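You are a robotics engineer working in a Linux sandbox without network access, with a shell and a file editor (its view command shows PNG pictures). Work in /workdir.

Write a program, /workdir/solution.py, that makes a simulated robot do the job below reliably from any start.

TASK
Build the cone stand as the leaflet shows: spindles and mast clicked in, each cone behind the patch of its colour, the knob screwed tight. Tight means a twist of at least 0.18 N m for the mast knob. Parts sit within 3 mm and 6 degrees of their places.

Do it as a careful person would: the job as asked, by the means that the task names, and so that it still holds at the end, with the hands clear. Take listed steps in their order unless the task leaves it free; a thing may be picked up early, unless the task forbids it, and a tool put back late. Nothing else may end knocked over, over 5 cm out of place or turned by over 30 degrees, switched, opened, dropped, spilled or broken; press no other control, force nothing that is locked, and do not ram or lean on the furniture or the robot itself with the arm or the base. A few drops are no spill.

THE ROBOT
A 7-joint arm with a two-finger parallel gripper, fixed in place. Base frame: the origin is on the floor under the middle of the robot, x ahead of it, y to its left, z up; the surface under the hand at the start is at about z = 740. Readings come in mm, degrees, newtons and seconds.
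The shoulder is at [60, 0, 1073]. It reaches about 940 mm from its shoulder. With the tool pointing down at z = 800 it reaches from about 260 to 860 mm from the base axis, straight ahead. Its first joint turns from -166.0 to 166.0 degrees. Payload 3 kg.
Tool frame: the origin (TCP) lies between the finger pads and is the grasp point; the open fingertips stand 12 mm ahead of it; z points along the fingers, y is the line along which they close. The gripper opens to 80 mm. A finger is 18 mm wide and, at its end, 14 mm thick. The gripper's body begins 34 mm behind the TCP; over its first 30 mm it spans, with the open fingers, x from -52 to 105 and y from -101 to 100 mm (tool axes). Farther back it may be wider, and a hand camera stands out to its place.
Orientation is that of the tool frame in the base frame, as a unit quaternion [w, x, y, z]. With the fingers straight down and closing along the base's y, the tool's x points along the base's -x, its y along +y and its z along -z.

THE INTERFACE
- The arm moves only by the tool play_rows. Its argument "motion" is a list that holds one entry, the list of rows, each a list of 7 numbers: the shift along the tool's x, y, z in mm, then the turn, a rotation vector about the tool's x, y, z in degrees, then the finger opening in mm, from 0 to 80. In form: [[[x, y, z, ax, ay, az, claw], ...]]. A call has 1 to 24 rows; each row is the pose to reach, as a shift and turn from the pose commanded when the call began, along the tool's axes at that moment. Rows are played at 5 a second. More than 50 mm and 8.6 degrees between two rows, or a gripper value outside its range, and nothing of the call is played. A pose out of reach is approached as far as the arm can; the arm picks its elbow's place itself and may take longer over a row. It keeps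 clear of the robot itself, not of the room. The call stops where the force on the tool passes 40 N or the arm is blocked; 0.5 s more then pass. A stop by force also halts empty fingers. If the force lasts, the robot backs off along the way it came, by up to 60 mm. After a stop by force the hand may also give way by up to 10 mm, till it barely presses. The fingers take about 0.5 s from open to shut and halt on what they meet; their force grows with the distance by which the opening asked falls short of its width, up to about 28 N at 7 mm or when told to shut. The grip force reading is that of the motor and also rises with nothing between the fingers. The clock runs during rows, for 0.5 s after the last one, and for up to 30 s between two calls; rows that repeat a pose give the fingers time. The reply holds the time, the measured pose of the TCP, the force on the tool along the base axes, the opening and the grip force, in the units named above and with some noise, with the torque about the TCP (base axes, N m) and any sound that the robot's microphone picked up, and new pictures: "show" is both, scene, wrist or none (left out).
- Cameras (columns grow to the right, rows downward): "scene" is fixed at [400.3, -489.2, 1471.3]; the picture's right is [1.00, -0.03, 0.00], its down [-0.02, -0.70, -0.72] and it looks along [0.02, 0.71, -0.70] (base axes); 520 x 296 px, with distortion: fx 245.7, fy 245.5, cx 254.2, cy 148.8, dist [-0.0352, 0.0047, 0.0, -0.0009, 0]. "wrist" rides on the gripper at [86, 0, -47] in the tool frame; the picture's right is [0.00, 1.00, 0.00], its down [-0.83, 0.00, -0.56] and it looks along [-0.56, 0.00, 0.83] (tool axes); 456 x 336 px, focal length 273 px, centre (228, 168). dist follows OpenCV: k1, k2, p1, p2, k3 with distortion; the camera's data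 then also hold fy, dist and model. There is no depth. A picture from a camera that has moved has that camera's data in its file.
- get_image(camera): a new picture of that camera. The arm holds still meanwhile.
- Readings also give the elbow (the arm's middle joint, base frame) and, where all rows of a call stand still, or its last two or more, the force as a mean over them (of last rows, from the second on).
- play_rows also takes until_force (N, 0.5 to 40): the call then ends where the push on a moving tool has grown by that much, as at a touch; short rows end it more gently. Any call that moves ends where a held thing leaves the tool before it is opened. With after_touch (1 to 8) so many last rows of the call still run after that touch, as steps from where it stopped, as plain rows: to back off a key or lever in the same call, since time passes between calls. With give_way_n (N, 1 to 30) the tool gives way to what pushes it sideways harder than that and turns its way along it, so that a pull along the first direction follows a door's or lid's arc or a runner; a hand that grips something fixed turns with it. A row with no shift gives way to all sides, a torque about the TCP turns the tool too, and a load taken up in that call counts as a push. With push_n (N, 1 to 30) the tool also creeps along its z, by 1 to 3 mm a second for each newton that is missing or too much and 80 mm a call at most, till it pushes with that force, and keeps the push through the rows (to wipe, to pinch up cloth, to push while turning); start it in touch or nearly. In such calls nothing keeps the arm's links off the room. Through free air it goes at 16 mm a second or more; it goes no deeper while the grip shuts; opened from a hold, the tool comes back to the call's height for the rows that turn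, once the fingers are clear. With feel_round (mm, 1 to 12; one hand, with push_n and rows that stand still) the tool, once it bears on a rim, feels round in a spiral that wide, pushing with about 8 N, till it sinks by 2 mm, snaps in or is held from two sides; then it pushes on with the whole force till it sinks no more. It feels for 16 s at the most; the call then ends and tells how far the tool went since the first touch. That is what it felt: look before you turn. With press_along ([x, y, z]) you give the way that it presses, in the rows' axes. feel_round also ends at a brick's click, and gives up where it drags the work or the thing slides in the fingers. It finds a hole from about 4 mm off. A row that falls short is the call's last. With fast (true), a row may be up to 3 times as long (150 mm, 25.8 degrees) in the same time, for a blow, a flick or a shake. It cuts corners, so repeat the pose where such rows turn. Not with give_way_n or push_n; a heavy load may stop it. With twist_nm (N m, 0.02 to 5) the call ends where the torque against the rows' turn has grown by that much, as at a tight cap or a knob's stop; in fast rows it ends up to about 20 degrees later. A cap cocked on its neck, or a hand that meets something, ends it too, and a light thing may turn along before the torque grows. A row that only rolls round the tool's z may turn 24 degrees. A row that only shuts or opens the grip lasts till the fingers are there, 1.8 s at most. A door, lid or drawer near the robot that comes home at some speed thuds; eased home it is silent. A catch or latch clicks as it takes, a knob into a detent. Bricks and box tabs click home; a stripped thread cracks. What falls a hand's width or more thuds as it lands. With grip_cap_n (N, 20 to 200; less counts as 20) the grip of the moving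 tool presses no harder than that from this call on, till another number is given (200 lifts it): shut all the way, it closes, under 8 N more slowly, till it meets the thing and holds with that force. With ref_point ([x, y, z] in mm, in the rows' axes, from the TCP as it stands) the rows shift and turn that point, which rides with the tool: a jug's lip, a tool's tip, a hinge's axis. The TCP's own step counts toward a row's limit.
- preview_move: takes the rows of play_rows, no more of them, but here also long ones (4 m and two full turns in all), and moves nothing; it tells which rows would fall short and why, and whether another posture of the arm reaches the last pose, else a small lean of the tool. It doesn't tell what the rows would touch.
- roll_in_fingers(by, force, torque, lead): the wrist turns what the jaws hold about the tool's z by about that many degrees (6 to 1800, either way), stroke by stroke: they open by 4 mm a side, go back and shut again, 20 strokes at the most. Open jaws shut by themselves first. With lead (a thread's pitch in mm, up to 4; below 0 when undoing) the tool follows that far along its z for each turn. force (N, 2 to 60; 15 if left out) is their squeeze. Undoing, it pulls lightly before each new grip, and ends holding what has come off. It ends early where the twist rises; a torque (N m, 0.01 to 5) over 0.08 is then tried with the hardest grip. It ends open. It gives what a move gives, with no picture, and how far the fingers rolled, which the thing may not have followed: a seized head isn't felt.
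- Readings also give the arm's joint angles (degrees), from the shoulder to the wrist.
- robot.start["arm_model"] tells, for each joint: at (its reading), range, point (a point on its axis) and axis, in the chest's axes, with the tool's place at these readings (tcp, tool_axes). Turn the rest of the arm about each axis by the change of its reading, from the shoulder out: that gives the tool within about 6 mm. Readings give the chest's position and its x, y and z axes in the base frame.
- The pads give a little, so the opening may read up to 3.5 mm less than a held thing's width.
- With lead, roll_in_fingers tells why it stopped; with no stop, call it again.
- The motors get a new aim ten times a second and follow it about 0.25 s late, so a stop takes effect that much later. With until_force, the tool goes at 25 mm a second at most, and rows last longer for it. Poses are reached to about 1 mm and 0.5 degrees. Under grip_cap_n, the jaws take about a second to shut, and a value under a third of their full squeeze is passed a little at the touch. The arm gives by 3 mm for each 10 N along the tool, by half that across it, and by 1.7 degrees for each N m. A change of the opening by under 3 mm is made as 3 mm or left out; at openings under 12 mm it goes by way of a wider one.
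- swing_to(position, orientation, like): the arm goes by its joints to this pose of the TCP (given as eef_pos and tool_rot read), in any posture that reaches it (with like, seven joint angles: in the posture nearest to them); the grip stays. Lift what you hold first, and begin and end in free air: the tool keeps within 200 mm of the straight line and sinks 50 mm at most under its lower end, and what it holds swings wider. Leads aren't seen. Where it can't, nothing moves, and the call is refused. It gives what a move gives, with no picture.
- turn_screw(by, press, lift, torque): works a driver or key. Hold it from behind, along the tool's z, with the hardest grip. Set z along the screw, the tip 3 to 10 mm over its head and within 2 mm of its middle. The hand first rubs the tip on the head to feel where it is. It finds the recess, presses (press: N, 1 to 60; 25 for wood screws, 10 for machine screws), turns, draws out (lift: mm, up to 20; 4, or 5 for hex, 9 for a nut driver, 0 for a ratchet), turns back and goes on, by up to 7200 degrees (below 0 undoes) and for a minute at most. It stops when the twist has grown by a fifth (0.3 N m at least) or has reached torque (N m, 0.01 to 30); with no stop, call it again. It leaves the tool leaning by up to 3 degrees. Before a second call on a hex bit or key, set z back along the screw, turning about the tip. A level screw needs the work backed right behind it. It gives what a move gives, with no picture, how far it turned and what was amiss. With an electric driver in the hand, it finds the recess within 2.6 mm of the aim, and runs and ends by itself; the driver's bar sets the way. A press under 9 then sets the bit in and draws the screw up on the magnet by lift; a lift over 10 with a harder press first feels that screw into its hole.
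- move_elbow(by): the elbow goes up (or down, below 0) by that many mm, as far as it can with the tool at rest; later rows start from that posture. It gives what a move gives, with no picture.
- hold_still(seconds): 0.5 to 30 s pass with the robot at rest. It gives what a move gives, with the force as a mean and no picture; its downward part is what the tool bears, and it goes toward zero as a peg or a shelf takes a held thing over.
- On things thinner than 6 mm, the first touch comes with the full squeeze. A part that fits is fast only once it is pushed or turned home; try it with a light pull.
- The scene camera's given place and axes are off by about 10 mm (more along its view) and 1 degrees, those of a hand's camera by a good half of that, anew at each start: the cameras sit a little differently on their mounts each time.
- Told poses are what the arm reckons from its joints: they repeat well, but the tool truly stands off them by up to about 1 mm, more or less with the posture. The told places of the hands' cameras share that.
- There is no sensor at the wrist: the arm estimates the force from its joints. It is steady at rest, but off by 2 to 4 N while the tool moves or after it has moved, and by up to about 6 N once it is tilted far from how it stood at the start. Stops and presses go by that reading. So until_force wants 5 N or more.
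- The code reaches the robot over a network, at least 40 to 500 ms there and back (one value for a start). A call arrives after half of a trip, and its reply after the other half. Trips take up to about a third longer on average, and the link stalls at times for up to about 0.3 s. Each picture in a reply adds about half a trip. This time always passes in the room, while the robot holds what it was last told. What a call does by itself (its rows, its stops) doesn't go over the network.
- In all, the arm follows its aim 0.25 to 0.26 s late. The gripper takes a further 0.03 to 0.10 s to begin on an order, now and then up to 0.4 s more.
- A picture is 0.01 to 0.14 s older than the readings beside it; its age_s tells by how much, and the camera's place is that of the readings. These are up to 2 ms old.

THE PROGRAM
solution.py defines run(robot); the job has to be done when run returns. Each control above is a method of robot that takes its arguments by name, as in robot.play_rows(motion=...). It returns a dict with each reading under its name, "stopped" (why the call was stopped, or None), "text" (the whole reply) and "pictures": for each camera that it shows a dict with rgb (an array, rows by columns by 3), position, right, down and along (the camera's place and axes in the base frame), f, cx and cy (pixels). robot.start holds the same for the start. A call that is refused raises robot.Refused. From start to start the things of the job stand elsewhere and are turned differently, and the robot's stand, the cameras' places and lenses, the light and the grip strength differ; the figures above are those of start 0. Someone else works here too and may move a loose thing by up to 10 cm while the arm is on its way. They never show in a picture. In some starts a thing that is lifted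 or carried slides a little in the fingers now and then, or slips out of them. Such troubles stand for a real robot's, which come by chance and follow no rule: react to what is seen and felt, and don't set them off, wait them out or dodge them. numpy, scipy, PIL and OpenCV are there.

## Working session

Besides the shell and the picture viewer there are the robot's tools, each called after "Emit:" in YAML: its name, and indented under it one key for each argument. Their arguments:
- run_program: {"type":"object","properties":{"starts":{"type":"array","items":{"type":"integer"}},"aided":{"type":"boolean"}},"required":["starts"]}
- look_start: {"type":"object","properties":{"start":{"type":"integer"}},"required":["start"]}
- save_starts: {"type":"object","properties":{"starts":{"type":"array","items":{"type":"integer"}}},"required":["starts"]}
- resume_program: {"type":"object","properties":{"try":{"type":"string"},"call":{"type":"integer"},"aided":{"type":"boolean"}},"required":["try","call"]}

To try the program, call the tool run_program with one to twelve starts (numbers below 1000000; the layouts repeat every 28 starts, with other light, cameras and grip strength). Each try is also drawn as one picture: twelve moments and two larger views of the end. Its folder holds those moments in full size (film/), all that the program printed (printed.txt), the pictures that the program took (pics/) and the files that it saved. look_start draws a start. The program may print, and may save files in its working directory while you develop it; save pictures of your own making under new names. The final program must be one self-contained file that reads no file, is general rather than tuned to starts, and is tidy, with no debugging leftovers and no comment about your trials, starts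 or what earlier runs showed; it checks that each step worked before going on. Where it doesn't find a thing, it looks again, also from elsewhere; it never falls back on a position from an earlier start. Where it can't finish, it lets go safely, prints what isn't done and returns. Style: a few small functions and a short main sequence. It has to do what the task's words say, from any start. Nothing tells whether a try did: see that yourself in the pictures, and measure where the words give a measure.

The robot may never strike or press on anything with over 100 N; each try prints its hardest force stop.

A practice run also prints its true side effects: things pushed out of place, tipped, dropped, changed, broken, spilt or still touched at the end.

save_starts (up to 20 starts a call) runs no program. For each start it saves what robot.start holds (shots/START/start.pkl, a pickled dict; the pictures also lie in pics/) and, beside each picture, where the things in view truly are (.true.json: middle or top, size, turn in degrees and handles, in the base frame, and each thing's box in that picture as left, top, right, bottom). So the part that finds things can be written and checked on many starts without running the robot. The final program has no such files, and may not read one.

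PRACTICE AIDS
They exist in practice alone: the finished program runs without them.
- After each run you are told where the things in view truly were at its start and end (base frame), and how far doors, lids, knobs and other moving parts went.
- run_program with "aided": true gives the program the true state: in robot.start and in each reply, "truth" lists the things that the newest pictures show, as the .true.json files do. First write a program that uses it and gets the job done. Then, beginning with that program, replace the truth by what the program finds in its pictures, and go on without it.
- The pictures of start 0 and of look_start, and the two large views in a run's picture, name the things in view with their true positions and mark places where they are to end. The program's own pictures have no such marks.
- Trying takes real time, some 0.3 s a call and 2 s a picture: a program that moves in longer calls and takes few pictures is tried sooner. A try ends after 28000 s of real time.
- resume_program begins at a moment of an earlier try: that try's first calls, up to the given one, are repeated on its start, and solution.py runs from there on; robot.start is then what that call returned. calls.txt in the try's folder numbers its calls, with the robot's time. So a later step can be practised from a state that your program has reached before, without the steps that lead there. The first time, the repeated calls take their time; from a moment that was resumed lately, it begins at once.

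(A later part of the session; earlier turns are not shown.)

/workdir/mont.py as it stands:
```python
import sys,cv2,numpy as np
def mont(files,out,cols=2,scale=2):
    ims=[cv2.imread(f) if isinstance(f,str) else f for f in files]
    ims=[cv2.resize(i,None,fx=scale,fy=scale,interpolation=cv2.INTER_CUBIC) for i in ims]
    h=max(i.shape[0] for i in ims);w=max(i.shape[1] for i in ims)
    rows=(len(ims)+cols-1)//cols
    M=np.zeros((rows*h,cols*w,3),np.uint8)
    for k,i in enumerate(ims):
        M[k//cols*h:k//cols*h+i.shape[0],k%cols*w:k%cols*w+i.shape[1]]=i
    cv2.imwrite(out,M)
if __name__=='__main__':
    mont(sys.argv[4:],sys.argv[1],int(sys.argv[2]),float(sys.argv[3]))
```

View /workdir/start0/pics/000_scene.png

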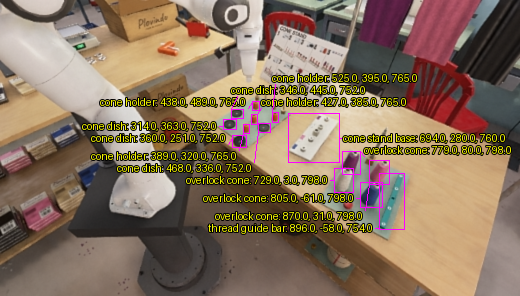

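```bash
cd /workdir && cat t15.py t13.py mock.py off.py show.py; ls runs scenes
```

```text
from off import *
def posture(pose):
    z, flange = pose[:3, 2], pose[:3, 3] - 207 * pose[:3, 2]
    wrist = flange
    for _ in range(4):
        span = min(length(wrist - SHOULDER), 719)
        pitch = np.degrees(np.arcsin((wrist - SHOULDER)[2] / length(wrist - SHOULDER)) - np.arccos(np.clip((span ** 2 + 392.8 ** 2 - 326.6 ** 2) / (2 * span * 392.8), -1, 1))) - 12.1
        forearm = frame(turn=(0, 0, bearing(wrist))) @ frame(turn=(0, -pitch, 0))
        ahead, left = forearm[:3, 0], forearm[:3, 1]
        axle = np.cross(ahead, z); axle /= length(axle) + 1e-9
        sign = -1 if axle @ left < -.7 else 1
        out = np.cross(z, sign * axle)
        wrist = flange - 88 * out
    twist = np.degrees(np.arccos(np.clip(sign * axle @ left, -1, 1)))
    bend = sign * np.degrees(np.arccos(ahead @ z))
    roll = np.degrees(np.arctan2(out @ pose[:3, 1], -out @ pose[:3, 0]))
    return wrist, twist, bend, roll
for f in ['runs/011_start8/log.pkl','runs/008_start1/log.pkl','runs/012_start16/log.pkl']:
    for n,r,l in pickle.load(open(f,'rb'))[::3]:
        T=tool_of(l); w,tw,b,ro=posture(T); print(n,polar(T).round(),np.round([tw,b,ro]),np.round(l['joint angles'])[2:],round(length(w-SHOULDER)),round(stretch(T)))
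from off import *
def desc(g):
    if g.cost==np.inf: return 'NONE'
    a=polar(g.part.pose@g.hold); p=raised(g.seat@g.hold,g.drop); b=polar(p)
    return f"c{g.cost:.1f} t{180-tilt_of(g.hold):.0f} r{a[0]:.0f}/{a[3]:.0f}>{b[0]:.0f}/{b[3]:.0f} s{stretch(g.part.pose@g.hold):.0f}/{stretch(p):.0f} d{g.drop:.0f}"
for s in sys.argv[1:]:
    sc=scene_of(s); t0=time.time(); print('==',s)
    slots=sorted(SLOTS,key=lambda x:-radius_of(to_world(sc.base.pose,(x,0,0))))
    for step in [[(k,x) for x in slots] for k in (SPINDLE,DISH,HOLDER)]+[[(sc.cones[x],x) for x in slots]]+[[(k,0)] for k in (MAST,BAR,KNOB)]:
        o=[]
        for kind,x in step:
            seat=frame((x,0,kind.seat))
            g=min((plan(sc,p,sc.base.pose@seat) for p in sc.loose if p.kind is kind),key=lambda g:g.cost)
            if g.cost==np.inf:
                t1=time.time(); d=plan_detour(sc,g.part,sc.base.pose@seat); print('   detour',kind.name,desc(d),g.part.middle,d.seat[:3,3],round(heading(d.seat[:,0])-heading(g.part.pose[:,0])),d.hold[:3,3] if d.cost<np.inf else '',round(time.time()-t1))
                g.part.pose=d.seat; g=plan(sc,g.part,sc.base.pose@seat); print('     then',desc(g))
            sc.loose.remove(g.part)
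            if g.part.in_stand: sc.fixed.append(Thing(Kind('stand',WOOD,kind.stand),g.part.pose))
            g.part.in_stand=False; sc.mounted.append((g.part,seat))
        if o: print('  ',kind.name,' | '.join(o))
    print('  ',round(time.time()-t0),'s')
from off import *
import off
class R:
    class Refused(Exception): pass
    def __init__(s,sc):
        s.T=hand_pose((450,200,1000),0); s.gap=80; s.sc=sc; s.n=0; s.t=0; s.start=s.rep(); s.hold=None
    def rep(s,**k):
        q=np.roll(Rotation.from_matrix(s.T[:3,:3]).as_quat(),1)
        return dict(dict(eef_pos=s.T[:3,3].round(1),tool_rot=q.round(3),finger_gap=s.gap,stopped=None,wrist_force=[0,0,0],t=s.t,pictures={'wrist':dict(rgb=np.zeros((336,456,3),np.uint8),position=to_world(s.T,(86,0,-48)),right=s.T[:3,1],down=s.T[:3,:3]@[-.827,0,-.562],along=s.T[:3,:3]@[-.562,0,.827],f=273,cx=228,cy=168)},**{'joint angles':[0]*7}),**k)
    def play_rows(s,motion,**k):
        rows=motion[0]; assert 1<=len(rows)<=24; s.n+=1; prev=s.T; T0=s.T
        for r in rows:
            T=T0@frame(r[:3],r[3:6]); d=row(prev,T); assert length(d[:3])<=50 and length(d[3:])<=8.6,d; prev=T
            if stretch(T)>718: print('stretch',stretch(T))
        s.T=T; s.t+=len(rows)*.2+.7; g=rows[-1][6]
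        if g==0 and s.gap>0 and s.hold is None:
            near=[p for p in s.sc.loose if p.distance(s.T[None,:3,3])[0]<8]; s.hold=near[0].kind.width if near else 0
        if g>0: s.hold=None
        s.gap=g if g else s.hold
        return s.rep(heard='snap') if k.get('push_n',0)>=20 else s.rep()
    def roll_in_fingers(s,**k): s.gap=37; s.hold=None; return s.rep(stopped='torque')
for n in sys.argv[1:]:
    sc=scene_of(n); off.fit=lambda *a,**k:.9; off.Scene=lambda:sc
    def survey(arm,scene):
        sweep(arm,scene); look_round(arm,scene,scene.base.middle,1025); return sc.cones
    off.survey=survey; r=R(sc); t0=time.time(); run(r); print(n,r.n,'calls',round(r.t),'s sim',round(time.time()-t0),'s cpu')
import pickle,glob,sys,time
exec(''.join(open(f).read() for f in sorted(glob.glob('src/[a-z]_*.py'))))
from mont import mont
np.set_printoptions(precision=2,suppress=True,linewidth=200)
def tool_of(l):
    T=frame(l['eef_pos']); T[:3,:3]=Rotation.from_quat(np.roll(l['tool_rot'],-1)).as_matrix(); return T
def load(f):
    L=pickle.load(open(f,'rb')); cam=Camera(); T={}
    for n,r,l in L:
        for t in r.get('truth',[]): T[(t['name'],tuple(t['centre']))]=t
    return cam,{n:View(r['pictures']['wrist'],cam,tool_of(l),l['finger_gap']) for n,r,l in L},list(T.values())
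def draw(v,things,others=(),sc=2):
    im=cv2.resize(v.rgb[:,:,::-1],None,fx=sc,fy=sc,interpolation=cv2.INTER_CUBIC)
    for c in cv2.findContours(v.free(),cv2.RETR_LIST,cv2.CHAIN_APPROX_SIMPLE)[0]: cv2.polylines(im,[(c*sc).astype(np.int32)],True,(255,255,0))
    for t in things:
        P=outline(t,v,[o for o in others if o is not t])[0]
        for u in v.project(to_world(t.pose,P)): cv2.circle(im,tuple(int(round(a)) for a in (u+.5)*sc-.5),1,(0,255,0),-1)
    return im
def crop(v,t,others=(),size=400,both=True):
    u=v.project(t.points()); c=(u.min(0)+u.max(0))/2; h=max((u.max(0)-u.min(0)).max()/2*1.25,12); sc=size/2/h
    M=np.array([[sc,0,size/2-c[0]*sc],[0,sc,size/2-c[1]*sc]]); im=cv2.warpAffine(v.rgb[:,:,::-1],M,(size,size),flags=cv2.INTER_CUBIC)
    P,Tn=outline(t,v,[o for o in others if o is not t])
    if len(P):
        P=to_world(t.pose,P); e,n,ok=nearest_edges(v,P,Tn@t.pose[:3,:3].T,2)
        for u,k,o in zip(v.project(P),e,ok): cv2.circle(im,tuple(int(round(a)) for a in M@[*u,1]),1,(0,255,0) if o and length(u-k)<1 else (0,0,255),-1)
    return im
NM={'dish':'cone dish','holder':'cone holder','cone':'overlock cone','spindle':'spindle','mast':'square mast','guide bar':'thread guide bar','knob':'mast knob'}
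KINDS={k.name:k for k in (SPINDLE,DISH,HOLDER,CONE,MAST,BAR,KNOB)}
def scene_of(s,cam=None):
    d=pickle.load(open(f'scenes/{s}.pkl','rb')); sc=Scene()
    if cam: sc.camera=cam
    sc.camera.error,sc.camera.white=d['error'],d['white']; sc.base=Thing(BASE,d['base']); sc.table=d['base'][2,3]
    sc.boards=[Thing(Kind('board','board',(Solid(*a),)),p) for a,p in d['boards']]; sc.fixed=[Thing(LEAFLET,p) for p in d['fixed']]
    sc.cones={x:replace(CONE,colour=c) for x,c in d['cones'].items()}
    sc.loose=[Thing(KINDS[n] if n!='cone' else [k for k in sc.cones.values() if k.colour==c][0],p,i) for n,c,p,i in d['loose']]
    return sc
def thing_of(d):
    n,c,sol,p,i=d; k=KINDS.get(n) or {'base':BASE,'leaflet':LEAFLET}.get(n) or Kind(n,c,())
    return Thing(replace(k,colour=c,solids=tuple(Solid(*s) for s in sol)),p,i)
def frames(run):
    out=[]
    for d in pickle.load(open(f'runs/{run}/log.pkl','rb')):
        cam=Camera(); cam.error,cam.white=d['error'],d['white']; v=View(d['pic'],cam,d['tool'],d['gap'])
        v.things=[thing_of(t) for t in d['things']]; v.held=thing_of(d['held']) if d['held'] else None; v.truth=d['truth']; v.boards=[thing_of(t) for t in d['boards']]; v.n=d['n']; out.append(v)
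    return out
from off import *
# show.py run cols scale draw idx...
F=frames(sys.argv[1]); ims=[]
for k in sys.argv[5:]:
    v=F[int(k)]; T=v.things+([v.held] if v.held else [])
    im=draw(v,T if int(sys.argv[4]) else [],T); cv2.putText(im,k,(8,30),0,1,(0,0,255),2); ims.append(im)
mont(ims,'v/a.png',int(sys.argv[2]),float(sys.argv[3])/2)
runs:
002_start1
004_start0
005_start1
006_start1
007_start1
008_start1
009_start1
010_start1
011_start14
011_start16
011_start17
011_start20
011_start22
011_start4
011_start7
011_start8
012_start0
012_start12
012_start14
012_start16
012_start17
012_start18
012_start2
012_start20
012_start22
012_start25
012_start7
012_start8
013_start1
013_start20
014_start1
014_start20

scenes:
0.pkl
14.pkl
16.pkl
17.pkl
18.pkl
2.pkl
20.pkl
22.pkl
25.pkl
8.pkl
```

```bash
cd /workdir && for s in 1 20; do echo == $s; cut -c1-190 runs/014_start$s/ev.txt | tail -60; done
```

```text
== 1
[194]   is_seated dish #38 q0.78 [-0.1  0.2 -0.2] [ 0.4 -0.2  0. ] true[-0.6 -1.2 -0.3] T0
[194] DISH t=382.6 at[382.2 350.9 750.8] T12 c4.1 tilt0 r476/73>569/49 s404/484 d30 [ 49.  31. -21. 114.  21.  28. -16.]
[197]   confirm dish #39 q0.71 [0.1 0.2 0.1] [-0. -0. -0.] true[-0.3 -1.2 -0.8] T13
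[204]     stopped in row 21: the held thing left the tool; the commanded pose is  [382.8, 351.4, 805.5] F [1.0, 1.9, -2.4] gap 10.9
[204] ## Trying again: the dish is not where it was.
[215]   confirm holder #43 q0.91 [ 0.  -0.1  0.1] [ 0. -0. -0.] true[ 0.5 -0.9 -0.6] T0
[215]   confirm holder #43 q0.92 [ 0.  -0.1  0.1] [ 0. -0.  0.] true[ 0.3 -1.2 -0.6] T0
[215]   confirm holder #43 q0.84 [0.1 0.  0.1] [0. 0. 0.] true[-0.3 -1.1 -0.6] T0
[215]   confirm dish #43 q0.75 [ 0. -0.  0.] [-0.  -0.   0.1] true[ 0.  -0.7 -0.2] T16
[215] DISH t=430.9 at[382.1 349.4 751.2] T13 c4.0 tilt0 r475/46>569/41 s385/484 d30 [  45.   -9.    2.  136.    0.   54. -180.]
[218]   confirm dish #44 q0.64 [ 0.4  0.2 -0. ] [-0.   0.   1.1] true[-0.5 -0.6 -1.2] T13
[226]   gap 54.1
[230]   measure_in_hand dish #45 q0.44 [-0.2 -0.2 -0.2] [-0.3  1.1 -0. ] true[-0.4 -0.8 -0.4] T6
[230]   confirm base #45 q0.76 [-0.2 -0.2 -0. ] [ 0.  0. -0.] true[-0.3 -0.3  0.1] T0
[236]   in [ 0.5 -0.  30.6] [4.5, 3.4, 0.0]
[239]   is_seated dish #46 q0.83 [0.  0.5 0.2] [0.  0.1 0. ] true[-0.  -1.2 -0.6] T0
[239] DISH t=481.0 at[255.  357.7 752.2] T16 c4.2 tilt0 r407/-19>518/43 s300/433 d30 [ 33.  22. -10. 125.   9.  33. -48.]
[243]   confirm dish #47 q0.81 [ 0.5  0.2 -0.1] [-0.  -0.   1.3] true[-0.5 -1.  -0.2] T16
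[251]   gap 55.1
[255]   measure_in_hand dish #48 q0.84 [-0.3 -0.1  0.6] [-0.2 -0.5 -0. ] true[-0.4 -1.1 -0.2] T1
[255]   confirm base #48 q0.74 [ 0.  -0.2 -0. ] [0.  0.  0.1] true[-0.3 -0.   0.1] T0
[258]   in [ 0.   0.  30.2] [0.7, 1.6, 0.4]
[261]   is_seated dish #49 q0.83 [-0.2  0.1  0.1] [ 0.  0. -0.] true[-0.5 -0.5 -0.5] T0
[261] HOLDER t=525.3 at[242.3 464.1 765.6] T0 c1.5 tilt0 r499/38>703/48 s421/617 d18 [  3.  16.  14. 134.  -8.  31. -37.]
[265]   confirm holder #50 q0.84 [ 0.3 -0.2 -0. ] [0. 0. 0.] true[-0.6 -0.9 -0.6] T0
[269]   gap 24.5
[271]     stopped in row 12: the held thing left the tool; the commanded pose is thud [657.1, 365.6, 870.9] F [-0.4, 2.7, -1.1] gap 0.0
[271] ## Trying again: the holder is not where it was.
[282] HOLDER t=571.7 at[466.5 488.9 765.6] T0 c1.5 tilt0 r636/28>703/39 s556/617 d18 [   1.   36.   41.   83.  -24.   71. -167.]
[285]   confirm holder #55 q0.84 [ 0.5 -0.2 -0. ] [-0.  0.  0.] true[ 0.  -0.7 -0.6] T0
[293]   gap 25.2
[297]   measure_in_hand holder #56 q0.84 [-0.   0.1  0.1] [ 0.   0.6 -0. ] true[ 0.2 -0.9  0.4] T0
[297]   confirm base #56 q0.84 [-0.1  0.3  0. ] [ 0.  0. -0.] true[-0.2 -0.4  0.1] T0
[303]   in [-0.3 -0.4 17.4] [1.2, 0.5, -1.3]
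[306]   is_seated holder #57 q0.67 [ 0.6 -0.3  0.5] [-0.3  0.1 -0. ] true[-0.3  0.3 -1.1] T0
[306] HOLDER t=619.3 at[359.7 536.2 765.6] T0 c1.7 tilt0 r614/-7>644/38 s534/558 d18 [ 16.  41.  18.  90. -14.  51. -31.]
[309]   confirm holder #58 q0.81 [ 0.4 -0.5 -0. ] [ 0. -0.  0.] true[-0.  -0.8 -0.6] T0
[314]   gap 24.8
[318]   measure_in_hand holder #59 q0.83 [ 0.  -0.2 -0.1] [-0.   0.4  0. ] true[-0.8 -0.4 -0.3] T0
[318]   confirm base #59 q0.89 [ 0.5 -0.3 -0. ] [0.  0.  0.1] true[-0.7 -0.1  0.1] T0
[324]   in [ 0.1 -0.5 18. ] [-0.1, 2.2, -0.2]
[327]   is_seated holder #60 q0.75 [-0.2  0.1  1.2] [-0.2  0.2  0. ] true[-0.6  0.2 -1.8] T0
[327] HOLDER t=659.2 at[411.9 550.5 765.7] T0 c1.8 tilt0 r653/-19>568/47 s573/483 d18 [ 11.  32.  19. 106. -14.  44. -30.]
[330]   confirm holder #61 q0.80 [ 0.6 -0.3 -0. ] [ 0. -0. -0.] true[-0.5 -0.2 -0.7] T0
[337]   gap 24.5
[341]   measure_in_hand holder #62 q0.82 [ 0.1 -0.3  0.1] [ 0.1  0.4 -0. ] true[-0.9 -0.4  0. ] T0
[341]   confirm base #62 q0.74 [-0.1  0.2  0. ] [ 0.   0.  -0.1] true[-0.6 -0.3  0.1] T0
[344]   in [-0.2  0.3 17.9] [2.0, 0.2, -1.0]
[347]   is_seated holder #63 q0.71 [ 0.  -0.2  0. ] [-0.2  0.1 -0. ] true[-0.4 -0.5 -0.7] T0
[347] HOLDER t=697.9 at[595.1 409.3 752.7] T96 c15.7 tilt95 r677/-60>585/-73 s601/509 d0 [  3.  20.  19. 124. -10.  37. -40.]
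[350]   confirm holder #64 q0.75 [ 0.2  0.1 -0. ] [ 0.  -0.   0.7] true[-0.3 -1.4 -0.7] T95
[358]   gap 24.5
[361]   measure_in_hand holder #65 q0.68 [ 0.1  0.3 -0.6] [-0.  -2.   0.4] true[ 0.9 -0.7 -0.5] T95
[363]     stopped in row 10: the force on the tool changed by as much as was ask  [440.9, 445.4, 761.6] F [0.8, -0.5, -2.1] gap 24.5
[365] HOLDER t=751.1 at[433.2 448.2 760.6] T96 c10.1 tilt75 r585/107>512/180 s534/356 d15 [ 41.  31.   8. 118.  -2.  32.  73.]
[369]   confirm holder #66 q0.82 [ 0.6  0.3 -0.1] [ 0.  -0.  -1.1] true[ 0.2 -0.5 -0.5] T95
[373]   gap 25.2
[380] ## Trying again: the arm does not get there.
[380] ## Stopped: the arm does not get there. Not done: holder, cone, cone, cone, cone, mast, guide bar, knob
[380] end 783.8 71
== 20
[58]   survey base #21 q0.84 [-0.  -0.2  0.2] [0. 0. 0.] true[-0.3 -0.1 -0.1] T0
[58] SPINDLE t=108.7 at[494.5 517.  788.4] T0 c0.0 tilt0 r675/47>713/52 s589/627 d0 [ 84.  37. -63. 114.  41.  55.  34.]
[61]   confirm spindle #22 q0.75 [ 0.  -0.2 -0. ] [0. 0. 0.] true[-79.5  79.2  -0.4] T0
[64]   gap 8.0
[67]   measure_in_hand spindle #23 q0.84 [-0.7  0.2 -0. ] [-0.1 -0.7 -0. ] 
[67]   confirm base #23 q0.78 [ 0.1 -0.3  0.1] [0. 0. 0.] true[-0.4  0.2 -0.2] T0
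[69]   in [0.4 0.5 1.5] [-0.5, 1.0, 4.1]
[70]     None snap [690.0, 335.1, 822.5] F [-6.7, -0.3, 16.1] gap 8.0
[71]   push 16 {} [-0.2 -0.1 -1.3] F after [-3.7, 0.9, 7.3] clicked True
[74]   is_seated spindle #24 q0.76 [ 0.2  0.3 -1.4] [ 0.1 -0.   0. ] 
[74] SPINDLE t=161.7 at[454.8 556.7 788.5] T0 c0.0 tilt0 r683/42>644/52 s597/557 d0 [ 54.  49. -34.  85.  30.  56. -67.]
[77]   confirm spindle #25 q0.75 [ 0.1 -0.2 -0. ] [ 0.  0. -0.] true[-40.   39.5  -0.4] T0
[84]   gap 8.0
[87]   measure_in_hand spindle #26 q0.84 [-0.6  0.2  0.2] [-0.2 -0.5 -0. ] 
[87]   confirm base #26 q0.80 [ 0.1 -0.1 -0.1] [0. 0. 0.] true[-0.4  0.2 -0.1] T0
[91]     stopped in row 16: the force on the tool changed by as much as was ask snap [632.1, 294.9, 822.4] F [-0.1, 0.7, -0.9] gap 8.0
[91]   in [ 0.   0.4 -0.1] [-0.1, 0.7, -0.9]
[94]   is_seated spindle #27 q0.77 [ 0.1  0.1 -1.2] [0.2 0.  0. ] 
[94] SPINDLE t=198.8 at[375.6 636.1 788.5] T0 c0.0 tilt0 r710/50>548/39 s624/463 d0 [ 61.  38. -37. 104.  29.  48. -70.]
[97]   confirm spindle #28 q0.72 [ 0.1 -0.2 -0. ] [0. 0. 0.] true[-0.8  0.1 -0.5] T0
[104]   gap 8.0
[106]     stopped in row 10: the held thing left the tool; the commanded pose is  [547.5, 300.9, 921.7] F [0.7, 0.2, 2.1] gap 0.0
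[106] ## Trying again: the spindle is not where it was.
[119]   confirm holder #32 q0.85 [ 0.2 -0.1 -0. ] [ 0. -0.  0.] true[-0.5  0.2 -0.9] T0
[119]   confirm holder #32 q0.77 [ 0.1  0.  -0. ] [-0.  -0.  -0.3] true[ 0.4 -0.5 -0.8] T95
[119] SPINDLE t=248.5 at[415.3 596.4 788.4] T0 c0.0 tilt0 r694/39>548/39 s608/463 d0 [  69.    8.  -38.  116.    6.   57. -184.]
[122]   confirm spindle #33 q0.72 [ 0.4 -0.3 -0. ] [ 0.  0. -0.] true[-0.7 -0.1 -0.4] T0
[127]   gap 8.0
[131]   measure_in_hand spindle #34 q0.82 [-0.8  0.2  0.3] [-0.  -0.4 -0. ] true[-0.2 -1.2 -0.1] T0
[131]   confirm base #34 q0.85 [-0.2  0.2  0.1] [ 0.   0.  -0.1] true[-0.3  0.1 -0.2] T0
[133]     stopped in row 16: the force on the tool changed by as much as was ask  [553.3, 240.7, 823.7] F [0.4, 1.4, 1.2] gap 8.0
[133]   in [0.6 0.5 1.2] [0.4, 1.4, 1.2]
[134]     None snap [553.4, 240.7, 822.4] F [-4.4, -0.4, 15.8] gap 8.0
[135]   push 16 {} [ 0.   0.  -1.3] F after [-2.1, 0.8, 5.7] clicked True
[138]   is_seated spindle #35 q0.77 [0.4 0.5 0.4] [-0.4  0.3  0. ] true[-0.2 -0.1 -0.8] T0
[138] ## Trying again: no spindle can be brought to its place.
[149]   confirm cone #39 q0.74 [-0.1  0.1 -0. ] [-0.  0. -0.] true[ 0.3  0.4 -0.2] T0
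[149]   confirm cone #39 q0.70 [0.4 0.1 0. ] [0. 0. 0.] true[-0.4  0.5 -0.3] T0
[149]   confirm holder #39 q0.72 [ 0.2 -0.1  0. ] [0.  0.  0.1] true[ 0.3 -0.4 -0.8] T95
[149] ## Trying again: no spindle can be brought to its place.
[161]   confirm cone #43 q0.72 [-0.  -0.2 -0. ] [-0.  0. -0.] true[ 0.3  0.5 -0.2] T0
[161]   confirm cone #43 q0.70 [-0.2 -0.2  0. ] [-0. -0. -0.] true[-0.2  0.7 -0.3] T0
[161]   confirm holder #43 q0.71 [-0.  -0.2 -0. ] [-0.  0.  0.] true[ 0.3 -0.1 -0.8] T95
[161] ## Trying again: no spindle can be brought to its place.
[174]   confirm cone #47 q0.78 [-0.1  0.1 -0. ] [-0.  0. -0.] true[ 0.3  0.4 -0.2] T0
[174]   confirm cone #47 q0.70 [-0.   0.1  0. ] [0. 0. 0.] true[-0.1  0.6 -0.4] T0
[174]   confirm holder #47 q0.71 [-0.4  0.3 -0. ] [-0.   0.  -0.1] true[ 0.7 -0.4 -0.8] T95
[174] ## Trying again: no spindle can be brought to its place.
[187]   confirm cone #51 q0.75 [ 0.2 -0.2 -0. ] [ 0. -0.  0.] true[ 0.1  0.6 -0.2] T0
[187]   confirm cone #51 q0.73 [-0.  -0.2  0. ] [-0. -0. -0.] true[-0.1  0.8 -0.4] T0
[187]   confirm holder #51 q0.75 [ 0.3 -0.2 -0. ] [ 0.   0.  -0.3] true[ 0.4 -0.2 -0.8] T95
[187] ## Stopped: no spindle can be brought to its place. Not done: spindle, dish, dish, dish, dish, holder, holder, holder, holder, cone, cone, cone, cone, mast, guide bar, knob
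[187] end 397.6 28
```

Emit:
run_program:
  starts: [2,3,5,6,9,10]
  aided: true

```text
start 2: the program ran to its end; ended at 663 s after 334 calls; force stops 0; side effects: creel holder is still touched; picture: runs/015_start2/film.png
truly, at the start (base frame, mm): cone stand base middle [740.0, 224.0, 760.0], turned 49.0 degrees; cone dish middle [264.0, 413.0, 752.0], turned 27.0 degrees; cone holder middle [381.0, 521.0, 765.0], turned -44.0 degrees; overlock cone middle [809.0, 103.0, 798.0], turned -43.0 degrees; cone dish middle [335.0, 310.0, 752.0], turned 149.0 degrees; cone holder middle [421.0, 482.0, 765.0], turned -44.0 degrees; overlock cone middle [741.0, 30.0, 798.0], turned -43.0 degrees; cone dish middle [352.0, 435.0, 752.0], turned -44.0 degrees; cone holder middle [525.0, 183.0, 757.0], turned -30.0 degrees; overlock cone middle [875.0, 41.0, 798.0], turned -43.0 degrees; cone dish middle [432.0, 343.0, 752.0], turned 87.0 degrees; cone holder middle [501.0, 404.0, 765.0], turned -44.0 degrees; overlock cone middle [806.0, -32.0, 798.0], turned -43.0 degrees; thread guide bar middle [838.0, -92.0, 754.0], turned 51.0 degrees; spindle middle [507.0, 489.0, 788.0], turned -44.0 degrees; spindle middle [547.0, 450.0, 788.0], turned -44.0 degrees
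truly, at the end (base frame, mm): cone stand base middle [740.0, 224.0, 760.0], turned 49.0 degrees; cone dish middle [709.0, 188.0, 774.0], turned 3.0 degrees; cone holder middle [647.0, 208.0, 895.0], turned -161.0 degrees; overlock cone middle [809.0, 103.0, 798.0], turned -43.0 degrees; cone dish middle [771.0, 261.0, 774.0], turned 122.0 degrees; cone holder middle [771.0, 260.0, 790.0], turned -84.0 degrees; overlock cone middle [741.0, 30.0, 798.0], turned -43.0 degrees; cone dish middle [663.0, 134.0, 774.0], turned -29.0 degrees; cone holder middle [709.0, 188.0, 790.0], turned -15.0 degrees; overlock cone middle [875.0, 41.0, 798.0], turned -43.0 degrees; cone dish middle [818.0, 313.0, 774.0], turned 53.0 degrees; cone holder middle [818.0, 313.0, 790.0], turned -70.0 degrees; overlock cone middle [806.0, -32.0, 798.0], turned -43.0 degrees; thread guide bar middle [838.0, -92.0, 754.0], turned 51.0 degrees; spindle middle [817.0, 313.0, 794.0], turned -82.0 degrees; spindle middle [771.0, 260.0, 794.0], turned -75.0 degrees
Trying again: the holder is not where it was.
Trying again: the arm does not get there.
Stopped: the arm does not get there. Not done: holder, cone, cone, cone, cone, mast, guide bar, knob

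start 3: the program ran to its end; ended at 991 s after 461 calls; force stops 0; side effects: creel mast is still touched; picture: runs/015_start3/film.png
truly, at the start (base frame, mm): cone stand base middle [682.0, 329.0, 760.0], turned 67.0 degrees; cone dish middle [340.0, 461.0, 752.0], turned -31.0 degrees; cone holder middle [534.0, 447.0, 765.0], turned 46.0 degrees; overlock cone middle [844.0, 210.0, 798.0], turned 125.0 degrees; cone dish middle [462.0, 374.0, 752.0], turned 112.0 degrees; cone holder middle [424.0, 626.0, 765.0], turned -45.0 degrees; overlock cone middle [769.0, 109.0, 798.0], turned -44.0 degrees; cone dish middle [378.0, 528.0, 752.0], turned 146.0 degrees; cone holder middle [459.0, 591.0, 765.0], turned -53.0 degrees; overlock cone middle [904.0, 117.0, 798.0], turned -44.0 degrees; cone dish middle [479.0, 476.0, 752.0], turned -40.0 degrees; cone holder middle [562.0, 498.0, 765.0], turned 153.0 degrees; overlock cone middle [834.0, 46.0, 798.0], turned -44.0 degrees; thread guide bar middle [919.0, 26.0, 754.0], turned 46.0 degrees; spindle middle [473.0, 671.0, 788.0], turned -40.0 degrees; spindle middle [516.0, 635.0, 788.0], turned -40.0 degrees
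truly, at the end (base frame, mm): cone stand base middle [682.0, 329.0, 760.0], turned 67.0 degrees; cone dish middle [701.0, 373.0, 774.0], turned -65.0 degrees; overlock cone middle [635.0, 221.0, 823.0], turned 142.0 degrees; cone dish middle [728.0, 438.0, 774.0], turned 96.0 degrees; overlock cone middle [663.0, 286.0, 823.0], turned -29.0 degrees; cone dish middle [663.0, 285.0, 774.0], turned 129.0 degrees; overlock cone middle [702.0, 373.0, 823.0], turned -62.0 degrees; cone dish middle [636.0, 220.0, 774.0], turned -74.0 degrees; overlock cone middle [729.0, 438.0, 823.0], turned -66.0 degrees; thread guide bar middle [919.0, 26.0, 754.0], turned 46.0 degrees; square mast middle [718.0, 349.0, 1012.0], turned 118.0 degrees; mast knob middle [748.0, 38.0, 758.0], turned -127.0 degrees; spindle board middle [458.0, 521.0, 755.0], turned -40.0 degrees; cone board middle [855.0, 89.0, 758.0], turned -44.0 degrees
Trying again: the mast does not go in.
Stopped: the mast does not go in. Not done: mast, guide bar, knob

start 5: the program ran to its end; ended at 908 s after 476 calls; force stops 0; side effects: creel mast is still touched; picture: runs/015_start5/film.png
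truly, at the start (base frame, mm): cone stand base middle [712.0, 182.0, 760.0], turned 9.0 degrees; cone dish middle [303.0, 308.0, 751.0], turned -70.0 degrees; cone holder middle [527.0, 424.0, 765.0], turned -26.0 degrees; overlock cone middle [849.0, 66.0, 798.0], turned 155.0 degrees; cone dish middle [401.0, 235.0, 752.0], turned -152.0 degrees; cone holder middle [473.0, 446.0, 765.0], turned -51.0 degrees; overlock cone middle [776.0, -11.0, 798.0], turned 30.0 degrees; cone dish middle [352.0, 425.0, 752.0], turned -171.0 degrees; cone holder middle [483.0, 282.0, 765.0], turned 173.0 degrees; overlock cone middle [893.0, -5.0, 798.0], turned 96.0 degrees; cone dish middle [456.0, 337.0, 752.0], turned -51.0 degrees; cone holder middle [544.0, 359.0, 765.0], turned -51.0 degrees; overlock cone middle [852.0, -81.0, 798.0], turned -45.0 degrees; thread guide bar middle [937.0, -103.0, 754.0], turned 45.0 degrees; spindle middle [488.0, 530.0, 788.0], turned -51.0 degrees; spindle middle [523.0, 487.0, 788.0], turned -51.0 degrees
truly, at the end (base frame, mm): cone stand base middle [712.0, 182.0, 760.0], turned 9.0 degrees; cone dish middle [595.0, 165.0, 774.0], turned -44.0 degrees; overlock cone middle [596.0, 165.0, 823.0], turned 168.0 degrees; cone dish middle [759.0, 189.0, 774.0], turned -159.0 degrees; overlock cone middle [665.0, 176.0, 823.0], turned 54.0 degrees; cone dish middle [829.0, 200.0, 774.0], turned 176.0 degrees; overlock cone middle [760.0, 189.0, 823.0], turned 72.0 degrees; cone dish middle [664.0, 175.0, 774.0], turned -74.0 degrees; overlock cone middle [829.0, 200.0, 823.0], turned -25.0 degrees; thread guide bar middle [937.0, -103.0, 754.0], turned 45.0 degrees; square mast middle [752.0, 194.0, 1011.0], turned 106.0 degrees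; mast knob middle [746.0, -104.0, 758.0], turned 79.0 degrees; cone board middle [873.0, -39.0, 758.0], turned -45.0 degrees
Trying again: the mast does not go in.
Stopped: the mast does not go in. Not done: mast, guide bar, knob

start 6: the program ran to its end; ended at 920 s after 479 calls; force stops 0; side effects: creel guide is still touched; picture: runs/015_start6/film.png
truly, at the start (base frame, mm): cone stand base middle [604.0, 392.0, 760.0], turned -32.0 degrees; cone dish middle [226.0, 555.0, 752.0], turned 165.0 degrees; cone holder middle [270.0, 622.0, 765.0], turned 94.0 degrees; overlock cone middle [788.0, 265.0, 798.0], turned -45.0 degrees; cone dish middle [349.0, 435.0, 752.0], turned -129.0 degrees; cone holder middle [469.0, 637.0, 765.0], turned 14.0 degrees; overlock cone middle [718.0, 194.0, 798.0], turned -45.0 degrees; cone dish middle [337.0, 565.0, 752.0], turned 32.0 degrees; cone holder middle [358.0, 691.0, 765.0], turned 42.0 degrees; overlock cone middle [852.0, 202.0, 798.0], turned -45.0 degrees; cone dish middle [422.0, 513.0, 752.0], turned 120.0 degrees; cone holder middle [492.0, 576.0, 765.0], turned -45.0 degrees; overlock cone middle [794.0, 128.0, 798.0], turned -2.0 degrees; thread guide bar middle [866.0, 110.0, 754.0], turned 45.0 degrees; spindle middle [418.0, 740.0, 788.0], turned -45.0 degrees; spindle middle [458.0, 701.0, 788.0], turned -45.0 degrees
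truly, at the end (base frame, mm): cone stand base middle [604.0, 391.0, 760.0], turned -33.0 degrees; cone dish middle [505.0, 455.0, 774.0], turned -177.0 degrees; overlock cone middle [505.0, 456.0, 823.0], turned 42.0 degrees; cone dish middle [703.0, 327.0, 774.0], turned 135.0 degrees; overlock cone middle [565.0, 417.0, 823.0], turned -14.0 degrees; overlock cone middle [645.0, 365.0, 823.0], turned -84.0 degrees; overlock cone middle [704.0, 328.0, 823.0], turned 13.0 degrees; thread guide bar middle [604.0, 391.0, 1050.0], turned -144.0 degrees; square mast middle [604.0, 391.0, 846.0], turned -33.0 degrees; mast knob middle [698.0, 111.0, 758.0], turned -45.0 degrees; spindle board middle [390.0, 592.0, 755.0], turned -45.0 degrees; cone board middle [803.0, 173.0, 758.0], turned -45.0 degrees
Trying again: the base is not in sight.
Stopped: the base is not in sight. Not done: guide bar, knob

start 9: the program ran to its end; ended at 321 s after 164 calls; force stops 1, the hardest at 60 N; side effects: creel spindle is still touched; picture: runs/015_start9/film.png
truly, at the start (base frame, mm): cone stand base middle [674.0, 301.0, 760.0], turned 73.0 degrees; cone dish middle [247.0, 441.0, 752.0], turned -4.0 degrees; cone holder middle [303.0, 526.0, 765.0], turned -19.0 degrees; overlock cone middle [764.0, 123.0, 798.0], turned -45.0 degrees; cone dish middle [333.0, 276.0, 751.0], turned -89.0 degrees; cone holder middle [435.0, 349.0, 765.0], turned 161.0 degrees; overlock cone middle [693.0, 53.0, 798.0], turned -45.0 degrees; cone dish middle [419.0, 508.0, 752.0], turned -4.0 degrees; cone holder middle [358.0, 553.0, 765.0], turned 91.0 degrees; overlock cone middle [827.0, 60.0, 798.0], turned -45.0 degrees; cone dish middle [398.0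, 405.0, 752.0], turned -45.0 degrees; cone holder middle [356.0, 451.0, 765.0], turned -34.0 degrees; overlock cone middle [757.0, -11.0, 798.0], turned -45.0 degrees; thread guide bar middle [841.0, -32.0, 754.0], turned 45.0 degrees; square mast middle [848.0, 143.0, 840.0], turned -45.0 degrees; mast knob middle [684.0, -45.0, 758.0], turned 112.0 degrees
truly, at the end (base frame, mm): cone stand base middle [668.0, 279.0, 760.0], turned 74.0 degrees; cone dish middle [247.0, 441.0, 752.0], turned -4.0 degrees; cone holder middle [303.0, 526.0, 765.0], turned -19.0 degrees; overlock cone middle [764.0, 123.0, 798.0], turned -45.0 degrees; cone dish middle [333.0, 276.0, 751.0], turned -89.0 degrees; cone holder middle [435.0, 349.0, 765.0], turned 161.0 degrees; overlock cone middle [693.0, 53.0, 798.0], turned -45.0 degrees; cone dish middle [419.0, 508.0, 752.0], turned -4.0 degrees; cone holder middle [358.0, 553.0, 765.0], turned 91.0 degrees; overlock cone middle [827.0, 60.0, 798.0], turned -45.0 degrees; cone dish middle [398.0, 405.0, 752.0], turned -45.0 degrees; cone holder middle [356.0, 451.0, 765.0], turned -34.0 degrees; overlock cone middle [757.0, -11.0, 798.0], turned -45.0 degrees; thread guide bar middle [841.0, -32.0, 754.0], turned 45.0 degrees; spindle middle [655.0, 233.0, 794.0], turned -68.0 degrees; spindle middle [681.0, 325.0, 794.0], turned -67.0 degrees
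Trying again: the spindle is not where it was.
Trying again: the arm was stopped: stopped in row 6: the force on the tool passed its limit at 60 N (the readings are from after the stop); the commanded pose is now the measured one.
Stopped: the arm was stopped: stopped in row 6: the force on the tool passed its limit at 60 N (the readings are from after the stop); the commanded pose is now the measured one. Not done: spindle, spindle, dish, dish, dish, dish, holder, holder, holder, holder, cone, cone, cone, cone, mast, guide bar, knob

start 10: the program ran to its end; ended at 1048 s after 460 calls; force stops 0; side effects: none; picture: runs/015_start10/film.png
truly, at the start (base frame, mm): cone stand base middle [688.0, 163.0, 760.0], turned 47.0 degrees; cone dish middle [224.0, 354.0, 752.0], turned 13.0 degrees; cone holder middle [354.0, 501.0, 765.0], turned 160.0 degrees; overlock cone middle [773.0, 62.0, 798.0], turned -40.0 degrees; cone dish middle [387.0, 235.0, 752.0], turned -10.0 degrees; cone holder middle [414.0, 463.0, 765.0], turned 93.0 degrees; overlock cone middle [708.0, -14.0, 798.0], turned -40.0 degrees; cone dish middle [318.0, 413.0, 752.0], turned 22.0 degrees; cone holder middle [351.0, 324.0, 765.0], turned 33.0 degrees; overlock cone middle [841.0, 4.0, 798.0], turned -40.0 degrees; cone dish middle [462.0, 296.0, 752.0], turned -71.0 degrees; cone holder middle [403.0, 347.0, 765.0], turned -16.0 degrees; overlock cone middle [777.0, -72.0, 798.0], turned -40.0 degrees; thread guide bar middle [863.0, -86.0, 754.0], turned 50.0 degrees; spindle middle [412.0, 525.0, 788.0], turned -43.0 degrees; spindle middle [453.0, 487.0, 788.0], turned -43.0 degrees
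truly, at the end (base frame, mm): cone stand base middle [688.0, 163.0, 760.0], turned 47.0 degrees; cone dish middle [768.0, 249.0, 774.0], turned -32.0 degrees; overlock cone middle [608.0, 75.0, 823.0], turned -2.0 degrees; cone dish middle [720.0, 198.0, 774.0], turned -26.0 degrees; overlock cone middle [655.0, 128.0, 823.0], turned -38.0 degrees; cone dish middle [608.0, 76.0, 774.0], turned -27.0 degrees; overlock cone middle [720.0, 198.0, 823.0], turned -31.0 degrees; cone dish middle [655.0, 127.0, 774.0], turned -143.0 degrees; overlock cone middle [768.0, 250.0, 823.0], turned -21.0 degrees; thread guide bar middle [688.0, 163.0, 925.0], turned 47.0 degrees; square mast middle [688.0, 163.0, 846.0], turned -43.0 degrees; mast knob middle [688.0, 163.0, 942.0], turned -19.0 degrees; cone board middle [794.0, -28.0, 758.0], turned -40.0 degrees; spindle board middle [388.0, 377.0, 755.0], turned -43.0 degrees
The cone stand is built.
```

```bash
cd /workdir
for s in 3 5; do echo == $s; grep -n -A14 'MAST' runs/015_start$s/ev.txt | cut -c1-200 | head -16; done; echo == 6; grep -A22 'MAST' runs/015_start6/ev.txt | cut -c1-200; echo == 10;  grep -A40 'MAST' runs/015_start10/ev.txt | cut -c1-200
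```

```text
== 3
126:[397] MAST t=843.6 at[923.6 201.8 840.6] T0 c11.1 tilt40 r887/33>704/-51 s705/546 d0 [ 60.  23. -41. 119.  28.  36. -28.]
127-[401]   confirm mast #69 q0.84 [0.3 0.5 0.1] [ 0.   0.  -0.4] 
128-[409]   gap 12.0
129-[412]   measure_in_hand mast #70 q0.90 [-0.6  0.1  0. ] [ 0.1 -0.5  0. ] 
130-[412]   confirm base #70 q0.00 [0. 0. 0.] [0. 0. 0.] true[-0.6 -0.2 -0.3] T0
131-[421]   confirm base #74 q0.48 [-0.   1.1 -0.1] [0.  0.  0.1] true[-0.6 -1.3 -0.2] T0
132-[425]   measure_in_hand mast #75 q0.91 [0.  0.1 0. ] [ 0.1 -0.2 -0. ] 
133-[425]   confirm base #75 q0.00 [0. 0. 0.] [0. 0. 0.] true[-0.6 -1.3 -0.2] T0
134-[435]   confirm base #79 q0.48 [-0.1 -0.1 -0. ] [0. 0. 0.] true[-0.5 -1.2 -0.2] T0
135-[439]   measure_in_hand mast #80 q0.89 [-0.3 -0.1  0.3] [ 0.  -0.3 -0.1] 
136-[439]   confirm base #80 q0.00 [0. 0. 0.] [0. 0. 0.] true[-0.5 -1.2 -0.2] T0
137-[449]   confirm base #84 q0.48 [-0.1  0.1 -0. ] [0. 0. 0.] true[-0.4 -1.3 -0.2] T0
138-[453]   measure_in_hand mast #85 q0.88 [-0.  -0.1 -0. ] [-0.1 -0.   0. ] 
139-[453]   confirm base #85 q0.00 [0. 0. 0.] [0. 0. 0.] true[-0.4 -1.3 -0.2] T0
140-[462]   confirm base #89 q0.48 [ 0.1  0.  -0. ] [ 0.  0. -0.] true[-0.5 -1.4 -0.2] T0
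== 5
127:[412] MAST t=773.1 at[942.9  73.  840.9] T0 c12.1 tilt40 r886/40>677/83 s712/586 d0 [  9.  10.   8. 132.  -2.  29.   1.]
128-[416]   confirm mast #69 q0.81 [-0.1 -0.  -0. ] [ 0.   0.  -0.3] 
129-[421]   gap 11.9
130-[425]   measure_in_hand mast #70 q0.87 [-0.2 -0.3  0.2] [-0.  -0.2 -0.1] 
131-[425]   confirm base #70 q0.00 [0. 0. 0.] [0. 0. 0.] true[-0.1 -0.2 -0.5] T0
132-[436]   confirm base #74 q0.52 [0.1 0.1 0. ] [ 0.  0. -0.] true[-0.1 -0.3 -0.6] T0
133-[439]   measure_in_hand mast #75 q0.89 [-0.2  0.1  0.2] [-0.  -0.3  0.1] 
134-[439]   confirm base #75 q0.00 [0. 0. 0.] [0. 0. 0.] true[-0.1 -0.3 -0.6] T0
135-[449]   confirm base #79 q0.50 [-0.1 -0.   0.1] [0.  0.  0.1] true[-0.1 -0.3 -0.6] T0
136-[452]   measure_in_hand mast #80 q0.88 [-0.2  0.1  0.2] [-0.  -0.1  0.1] 
137-[452]   confirm base #80 q0.00 [0. 0. 0.] [0. 0. 0.] true[-0.1 -0.3 -0.6] T0
138-[462]   confirm base #84 q0.51 [0.1 0.1 0. ] [ 0.  0. -0.] true[-0.2 -0.4 -0.6] T0
139-[465]   measure_in_hand mast #85 q0.90 [-0.  -0.3  0. ] [ 0.  -0.1 -0.1] 
140-[465]   confirm base #85 q0.00 [0. 0. 0.] [0. 0. 0.] true[-0.2 -0.4 -0.6] T0
141-[477]   confirm base #89 q0.52 [-0.1 -0.1  0.1] [ 0.  0. -0.] true[-0.1 -0.4 -0.7] T0
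== 6
[419] MAST t=801.9 at[872.2 284.  840.5] T0 c6.2 tilt30 r860/26>670/22 s690/497 d0 [ 58.  24. -14. 107.   7.  50. -56.]
[423]   confirm mast #69 q0.87 [-0.2  0.3  0.1] [0.  0.  0.6] 
[430]   gap 11.9
[434]   measure_in_hand mast #70 q0.92 [-0.5 -0.   0.3] [ 0.3 -0.  -0.1] 
[434]   confirm base #70 q0.52 [-0.4 -0.6 -0. ] [ 0.  0. -0.] true[ 0.2  1.3 -0.2] T0
[440]     stopped in row 22: the force on the tool changed by as much as was ask  [603.8, 389.3, 910.7] F [-1.2, -1.7, 4.0] gap 11.9
[440]   in [0.6 0.3 1.4] [-1.2, -1.7, 4.0]
[442]   push 16 {} [ 0.2  0.3 -0.2] F after [-1.9, -1.9, 9.1] clicked False
[448]   push 20 {} [ 0.2  0.  -1.5] F after [-1.0, -2.4, 11.3] clicked False
[450]   push 30 {} [ 0.4 -0.7 -0.2] F after [-2.2, -3.5, 17.3] clicked False
[451]     None snap [602.8, 387.4, 950.0] F [-10.5, -7.7, 31.0] gap 0.0
[452]   push 30 {} [-1.3 -0.7  0.1] F after [-6.3, -6.5, 15.1] clicked True
[456]   is_seated mast #71 q0.85 [0.2 0.2 0.2] [-0.5  0.3  0.4] 
[456] GUIDE BAR t=867.2 at[866.3 108.7 754.2] T0 c6.1 tilt10 r814/37>669/112 s708/600 d0 [ 45.  15. -10. 118.  36.  22. -51.]
[459]   confirm guide bar #72 q0.91 [ 0.1 -0.   0.1] [0. 0. 0.] true[-0.4  1.4 -0.3] T0
[463]   gap 17.8
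[467]   measure_in_hand guide bar #73 q0.85 [-0.8 -0.1  0.3] [-0.  -0.1  0.1] true[-0.1  0.8 -0.5] T0
[467]   confirm base #73 q0.19 [-0.9 -1.4  0. ] [0.  0.  0.4] true[ 1.1  2.7 -0.2] T0
[480]   confirm base #77 q0.13 [ 0.7  0.9 -0. ] [0. 0. 0.] true[-0.5  0.4 -0.2] T0
[480] ## Trying again: the base is not in sight.
[480] ## Stopped: the base is not in sight. Not done: guide bar, knob
[480] end 920.0 37
== 10
[392] MAST t=769.5 at[854.   88.3 840.9] T0 c2.9 tilt10 r799/43>648/33 s686/532 d0 [ 29.  12. -22. 125.   7.  44. -54.]
[396]   confirm mast #70 q0.88 [-0.  -0.1  0.1] [0.  0.  0.1] 
[403]   gap 12.0
[407]   measure_in_hand mast #71 q0.94 [ 0.3  0.1 -0. ] [-0.1 -0.  -0. ] 
[407]   confirm base #71 q0.88 [ 0.2 -0.  -0. ] [ 0.  0. -0.] true[ 0.3  0.8 -0.2] T0
[413]   in [0.6 0.1 1.5] [-0.4, 0.2, 4.4]
[414]     None snap [688.2, 162.4, 909.6] F [-4.3, -1.1, 14.1] gap 12.0
[415]   push 16 {} [-0.1 -0.1 -1. ] F after [-2.6, -0.7, 8.8] clicked True
[418]   is_seated mast #72 q0.90 [-0.3 -0.3  0.8] [-0.1 -0.   0.3] 
[418] GUIDE BAR t=814.7 at[863.  -87.3 754.7] T0 c5.7 tilt10 r808/56>648/33 s710/534 d0 [ 31.  22. -18. 110.  19.  41. -47.]
[422]   confirm guide bar #73 q0.93 [-0.2  0.4 -0.1] [ 0. -0.  0.] true[ 0.2  0.9 -0.6] T0
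[427]   gap 17.7
[431]   measure_in_hand guide bar #74 q0.84 [-0.4  0.2  0.1] [0.  0.  0.2] true[ 0.3  0.3 -0.3] T0
[431]   confirm base #74 q0.72 [ 0.  -0.2  0. ] [0. 0. 0.] true[ 0.2  1.  -0.2] T0
[437]   in [0.1 0.3 0.5] [-0.9, 0.1, 4.4]
[440]   is_seated guide bar #75 q0.91 [-0.3  0.2  0.4] [-0.1 -0.2  0.4] true[ 0.5 -0.2 -0.8] T0
[440] KNOB t=854.8 at[695.1 -99.6 758.3] T0 c0.6 tilt0 r643/47>648/39 s564/567 d0 [ 31.  20. -19. 110.  17.  44. -46.]
[443]   confirm knob #76 q0.77 [-0.2  0.2  0. ] [0. 0. 0.] 
[450]   gap 28.3
[453]   measure_in_hand knob #77 q0.79 [-1.3  0.1  0.4] [-0.1 -0.8 -0. ] 
[453]   confirm base #77 q0.84 [ 0.1 -0.   0. ] [ 0.  0. -0.] true[ 0.1  1.  -0.2] T0
[455]     stopped in row 6: the force on the tool changed by as much as was aske  [687.3, 161.8, 956.2] F [1.5, 2.3, 1.3] gap 28.3
[455]   in [-0.1  0.9  4.5] [1.5, 2.3, 1.3]
[458]     the twist at the wrist rose to the torque asked for  [687.8, 162.3, 952.8] F [0.2, 0.2, -0.1] gap 45.6
[461]   is_seated knob #78 q0.78 [-0.6  0.2 -0.7] [-0.2 -0.2  0. ] 
[461] ## The cone stand is built.
[461] end 1048.0 37
```

```bash
cd /workdir && echo == 9; cut -c1-200 runs/015_start9/ev.txt | tail -24;  echo == 2; grep -B3 -A3 -E 'left the tool|##' runs/015_start2/ev.txt | cut -c1-200; grep -c 'left the tool' runs/015*/ev.txt; grep -h 'SEATED' runs/015*/ev.txt
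```

```text
== 9
[104]   is_seated spindle #26 q0.75 [-0.1 -0.1 -0.7] [0.1 0.1 0. ] true[ 0.6 -0.7 -0.2] T0
[104] SPINDLE t=198.9 at[409.4 600.4 789.2] T0 c0.0 tilt0 r695/43>652/50 s609/566 d0 [ 30.  43.  -1.  86.   0.  50. -45.]
[107]   confirm spindle #27 q0.82 [0.4 0.2 0. ] [ 0.  0. -0.] true[ 1.2 -0.7 -1.2] T0
[114]   gap 6.8
[118]   measure_in_hand spindle #28 q0.70 [ 1.   0.1 -0.1] [-0.1  1.3  0. ] true[  0.9  -0.7 -10.3] T0
[118]   confirm base #28 q0.81 [ 0.1  0.1 -0.1] [ 0.  0. -0.] true[ 0.2 -0.8 -0.6] T0
[124]     stopped in row 11: the force on the tool changed by as much as was ask snap [660.0, 256.7, 832.3] F [1.2, 1.5, -1.5] gap 6.8
[125]     stopped in row 10: it sank and bears again, or is held from two sides;  [659.7, 256.3, 832.1] F [-0.5, 1.8, 0.6] gap 6.8
[126]   push 8 {'feel_round': 3} [-0.3 -0.4 -0.2] F after [-0.6, 2.0, 1.3] clicked True
[130]   measure_in_hand spindle #29 q0.62 [ 2.2  0.1 -0.2] [-0.   2.9  0. ] true[  0.6  -1.6 -13.1] T5
[130]   confirm base #29 q0.31 [ 0.5 -1.2  0. ] [ 0.   0.  -0.3] true[-2.4 -6.7 12.4] T5
[131]     stopped in row 3: the held thing left the tool; the commanded pose is   [660.3, 256.2, 957.5] F [-0.4, 2.0, 1.2] gap 0.0
[131] ## Trying again: the spindle is not where it was.
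[142]   confirm cone #33 q0.82 [ 0.3 -0.   0. ] [-0. -0. -0.] true[ 0.4 -1.3 -1.2] T0
[142] SPINDLE t=268.5 at[528.3 481.7 789.2] T0 c0.0 tilt0 r672/50>652/50 s586/566 d0 [   8.   20.   18.   98.   -7.   62. -176.]
[145]   confirm spindle #34 q0.81 [0.3 0.2 0. ] [ 0.  0. -0.] true[ 1.4  0.1 -1.2] T0
[149]   gap 8.0
[152]   measure_in_hand spindle #35 q0.49 [ 1.2 -0.1  0.1] [ 0.3  1.6 -0. ] true[ -5.5 -22.  -29.1] T0
[152]   confirm base #35 q0.34 [ 0.1  0.1 -0.1] [0.  0.  0.6] true[ -5.9 -23.   -0.5] T0
[163]   confirm base #39 q0.26 [ 0.3 -1.4 -0. ] [0.  0.  0.7] true[ -6.1 -21.5  -0.5] T0
[165]     stopped in row 6: the force on the tool passed its limit at 60 N (the   [657.2, 236.3, 893.4] F [-2.0, -1.1, 0.1] gap 7.6
[165] ## Trying again: the arm was stopped: stopped in row 6: the force on the tool passed its limit at 60 N (the readings are from after the stop); the commanded pose is now the measured one.
[165] ## Stopped: the arm was stopped: stopped in row 6: the force on the tool passed its limit at 60 N (the readings are from after the stop); the commanded pose is now the measured one. Not done: sp
[165] end 321.4 22
== 2
[300] HOLDER t=580.2 at[381.8 520.8 766.7] T0 c1.5 tilt0 r612/38>618/65 s532/532 d15 [ 28.  36. -15.  98.  17.  48. -80.]
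[303]   confirm holder #54 q0.84 [-0.4  0.2  0. ] [-0.  0.  0.] true[-0.4 -0.  -1.7] T0
[307]   gap 24.2
[309]     stopped in row 9: the held thing left the tool; the commanded pose is  thud [606.1, 284.3, 871.4] F [-0.4, 1.2, -0.4] gap 0.0
[309] ## Trying again: the holder is not where it was.
[320] HOLDER t=623.4 at[559.6 369.3 753.8] T96 c13.4 tilt95 r622/-93>616/171 s545/441 d24 [  34.   14.   -7.  107.    2.   59. -181.]
[324]   confirm holder #59 q0.80 [-0.3 -0.1 -0.1] [-0.   0.   0.6] true[-0.3 -0.2 -1.7] T95
[328]   gap 24.8
[335] ## Trying again: the arm does not get there.
[335] ## Stopped: the arm does not get there. Not done: holder, cone, cone, cone, cone, mast, guide bar, knob
[335] end 662.7 35
runs/015_start10/ev.txt:0
runs/015_start2/ev.txt:1
runs/015_start3/ev.txt:0
runs/015_start5/ev.txt:0
runs/015_start6/ev.txt:0
runs/015_start9/ev.txt:1
```

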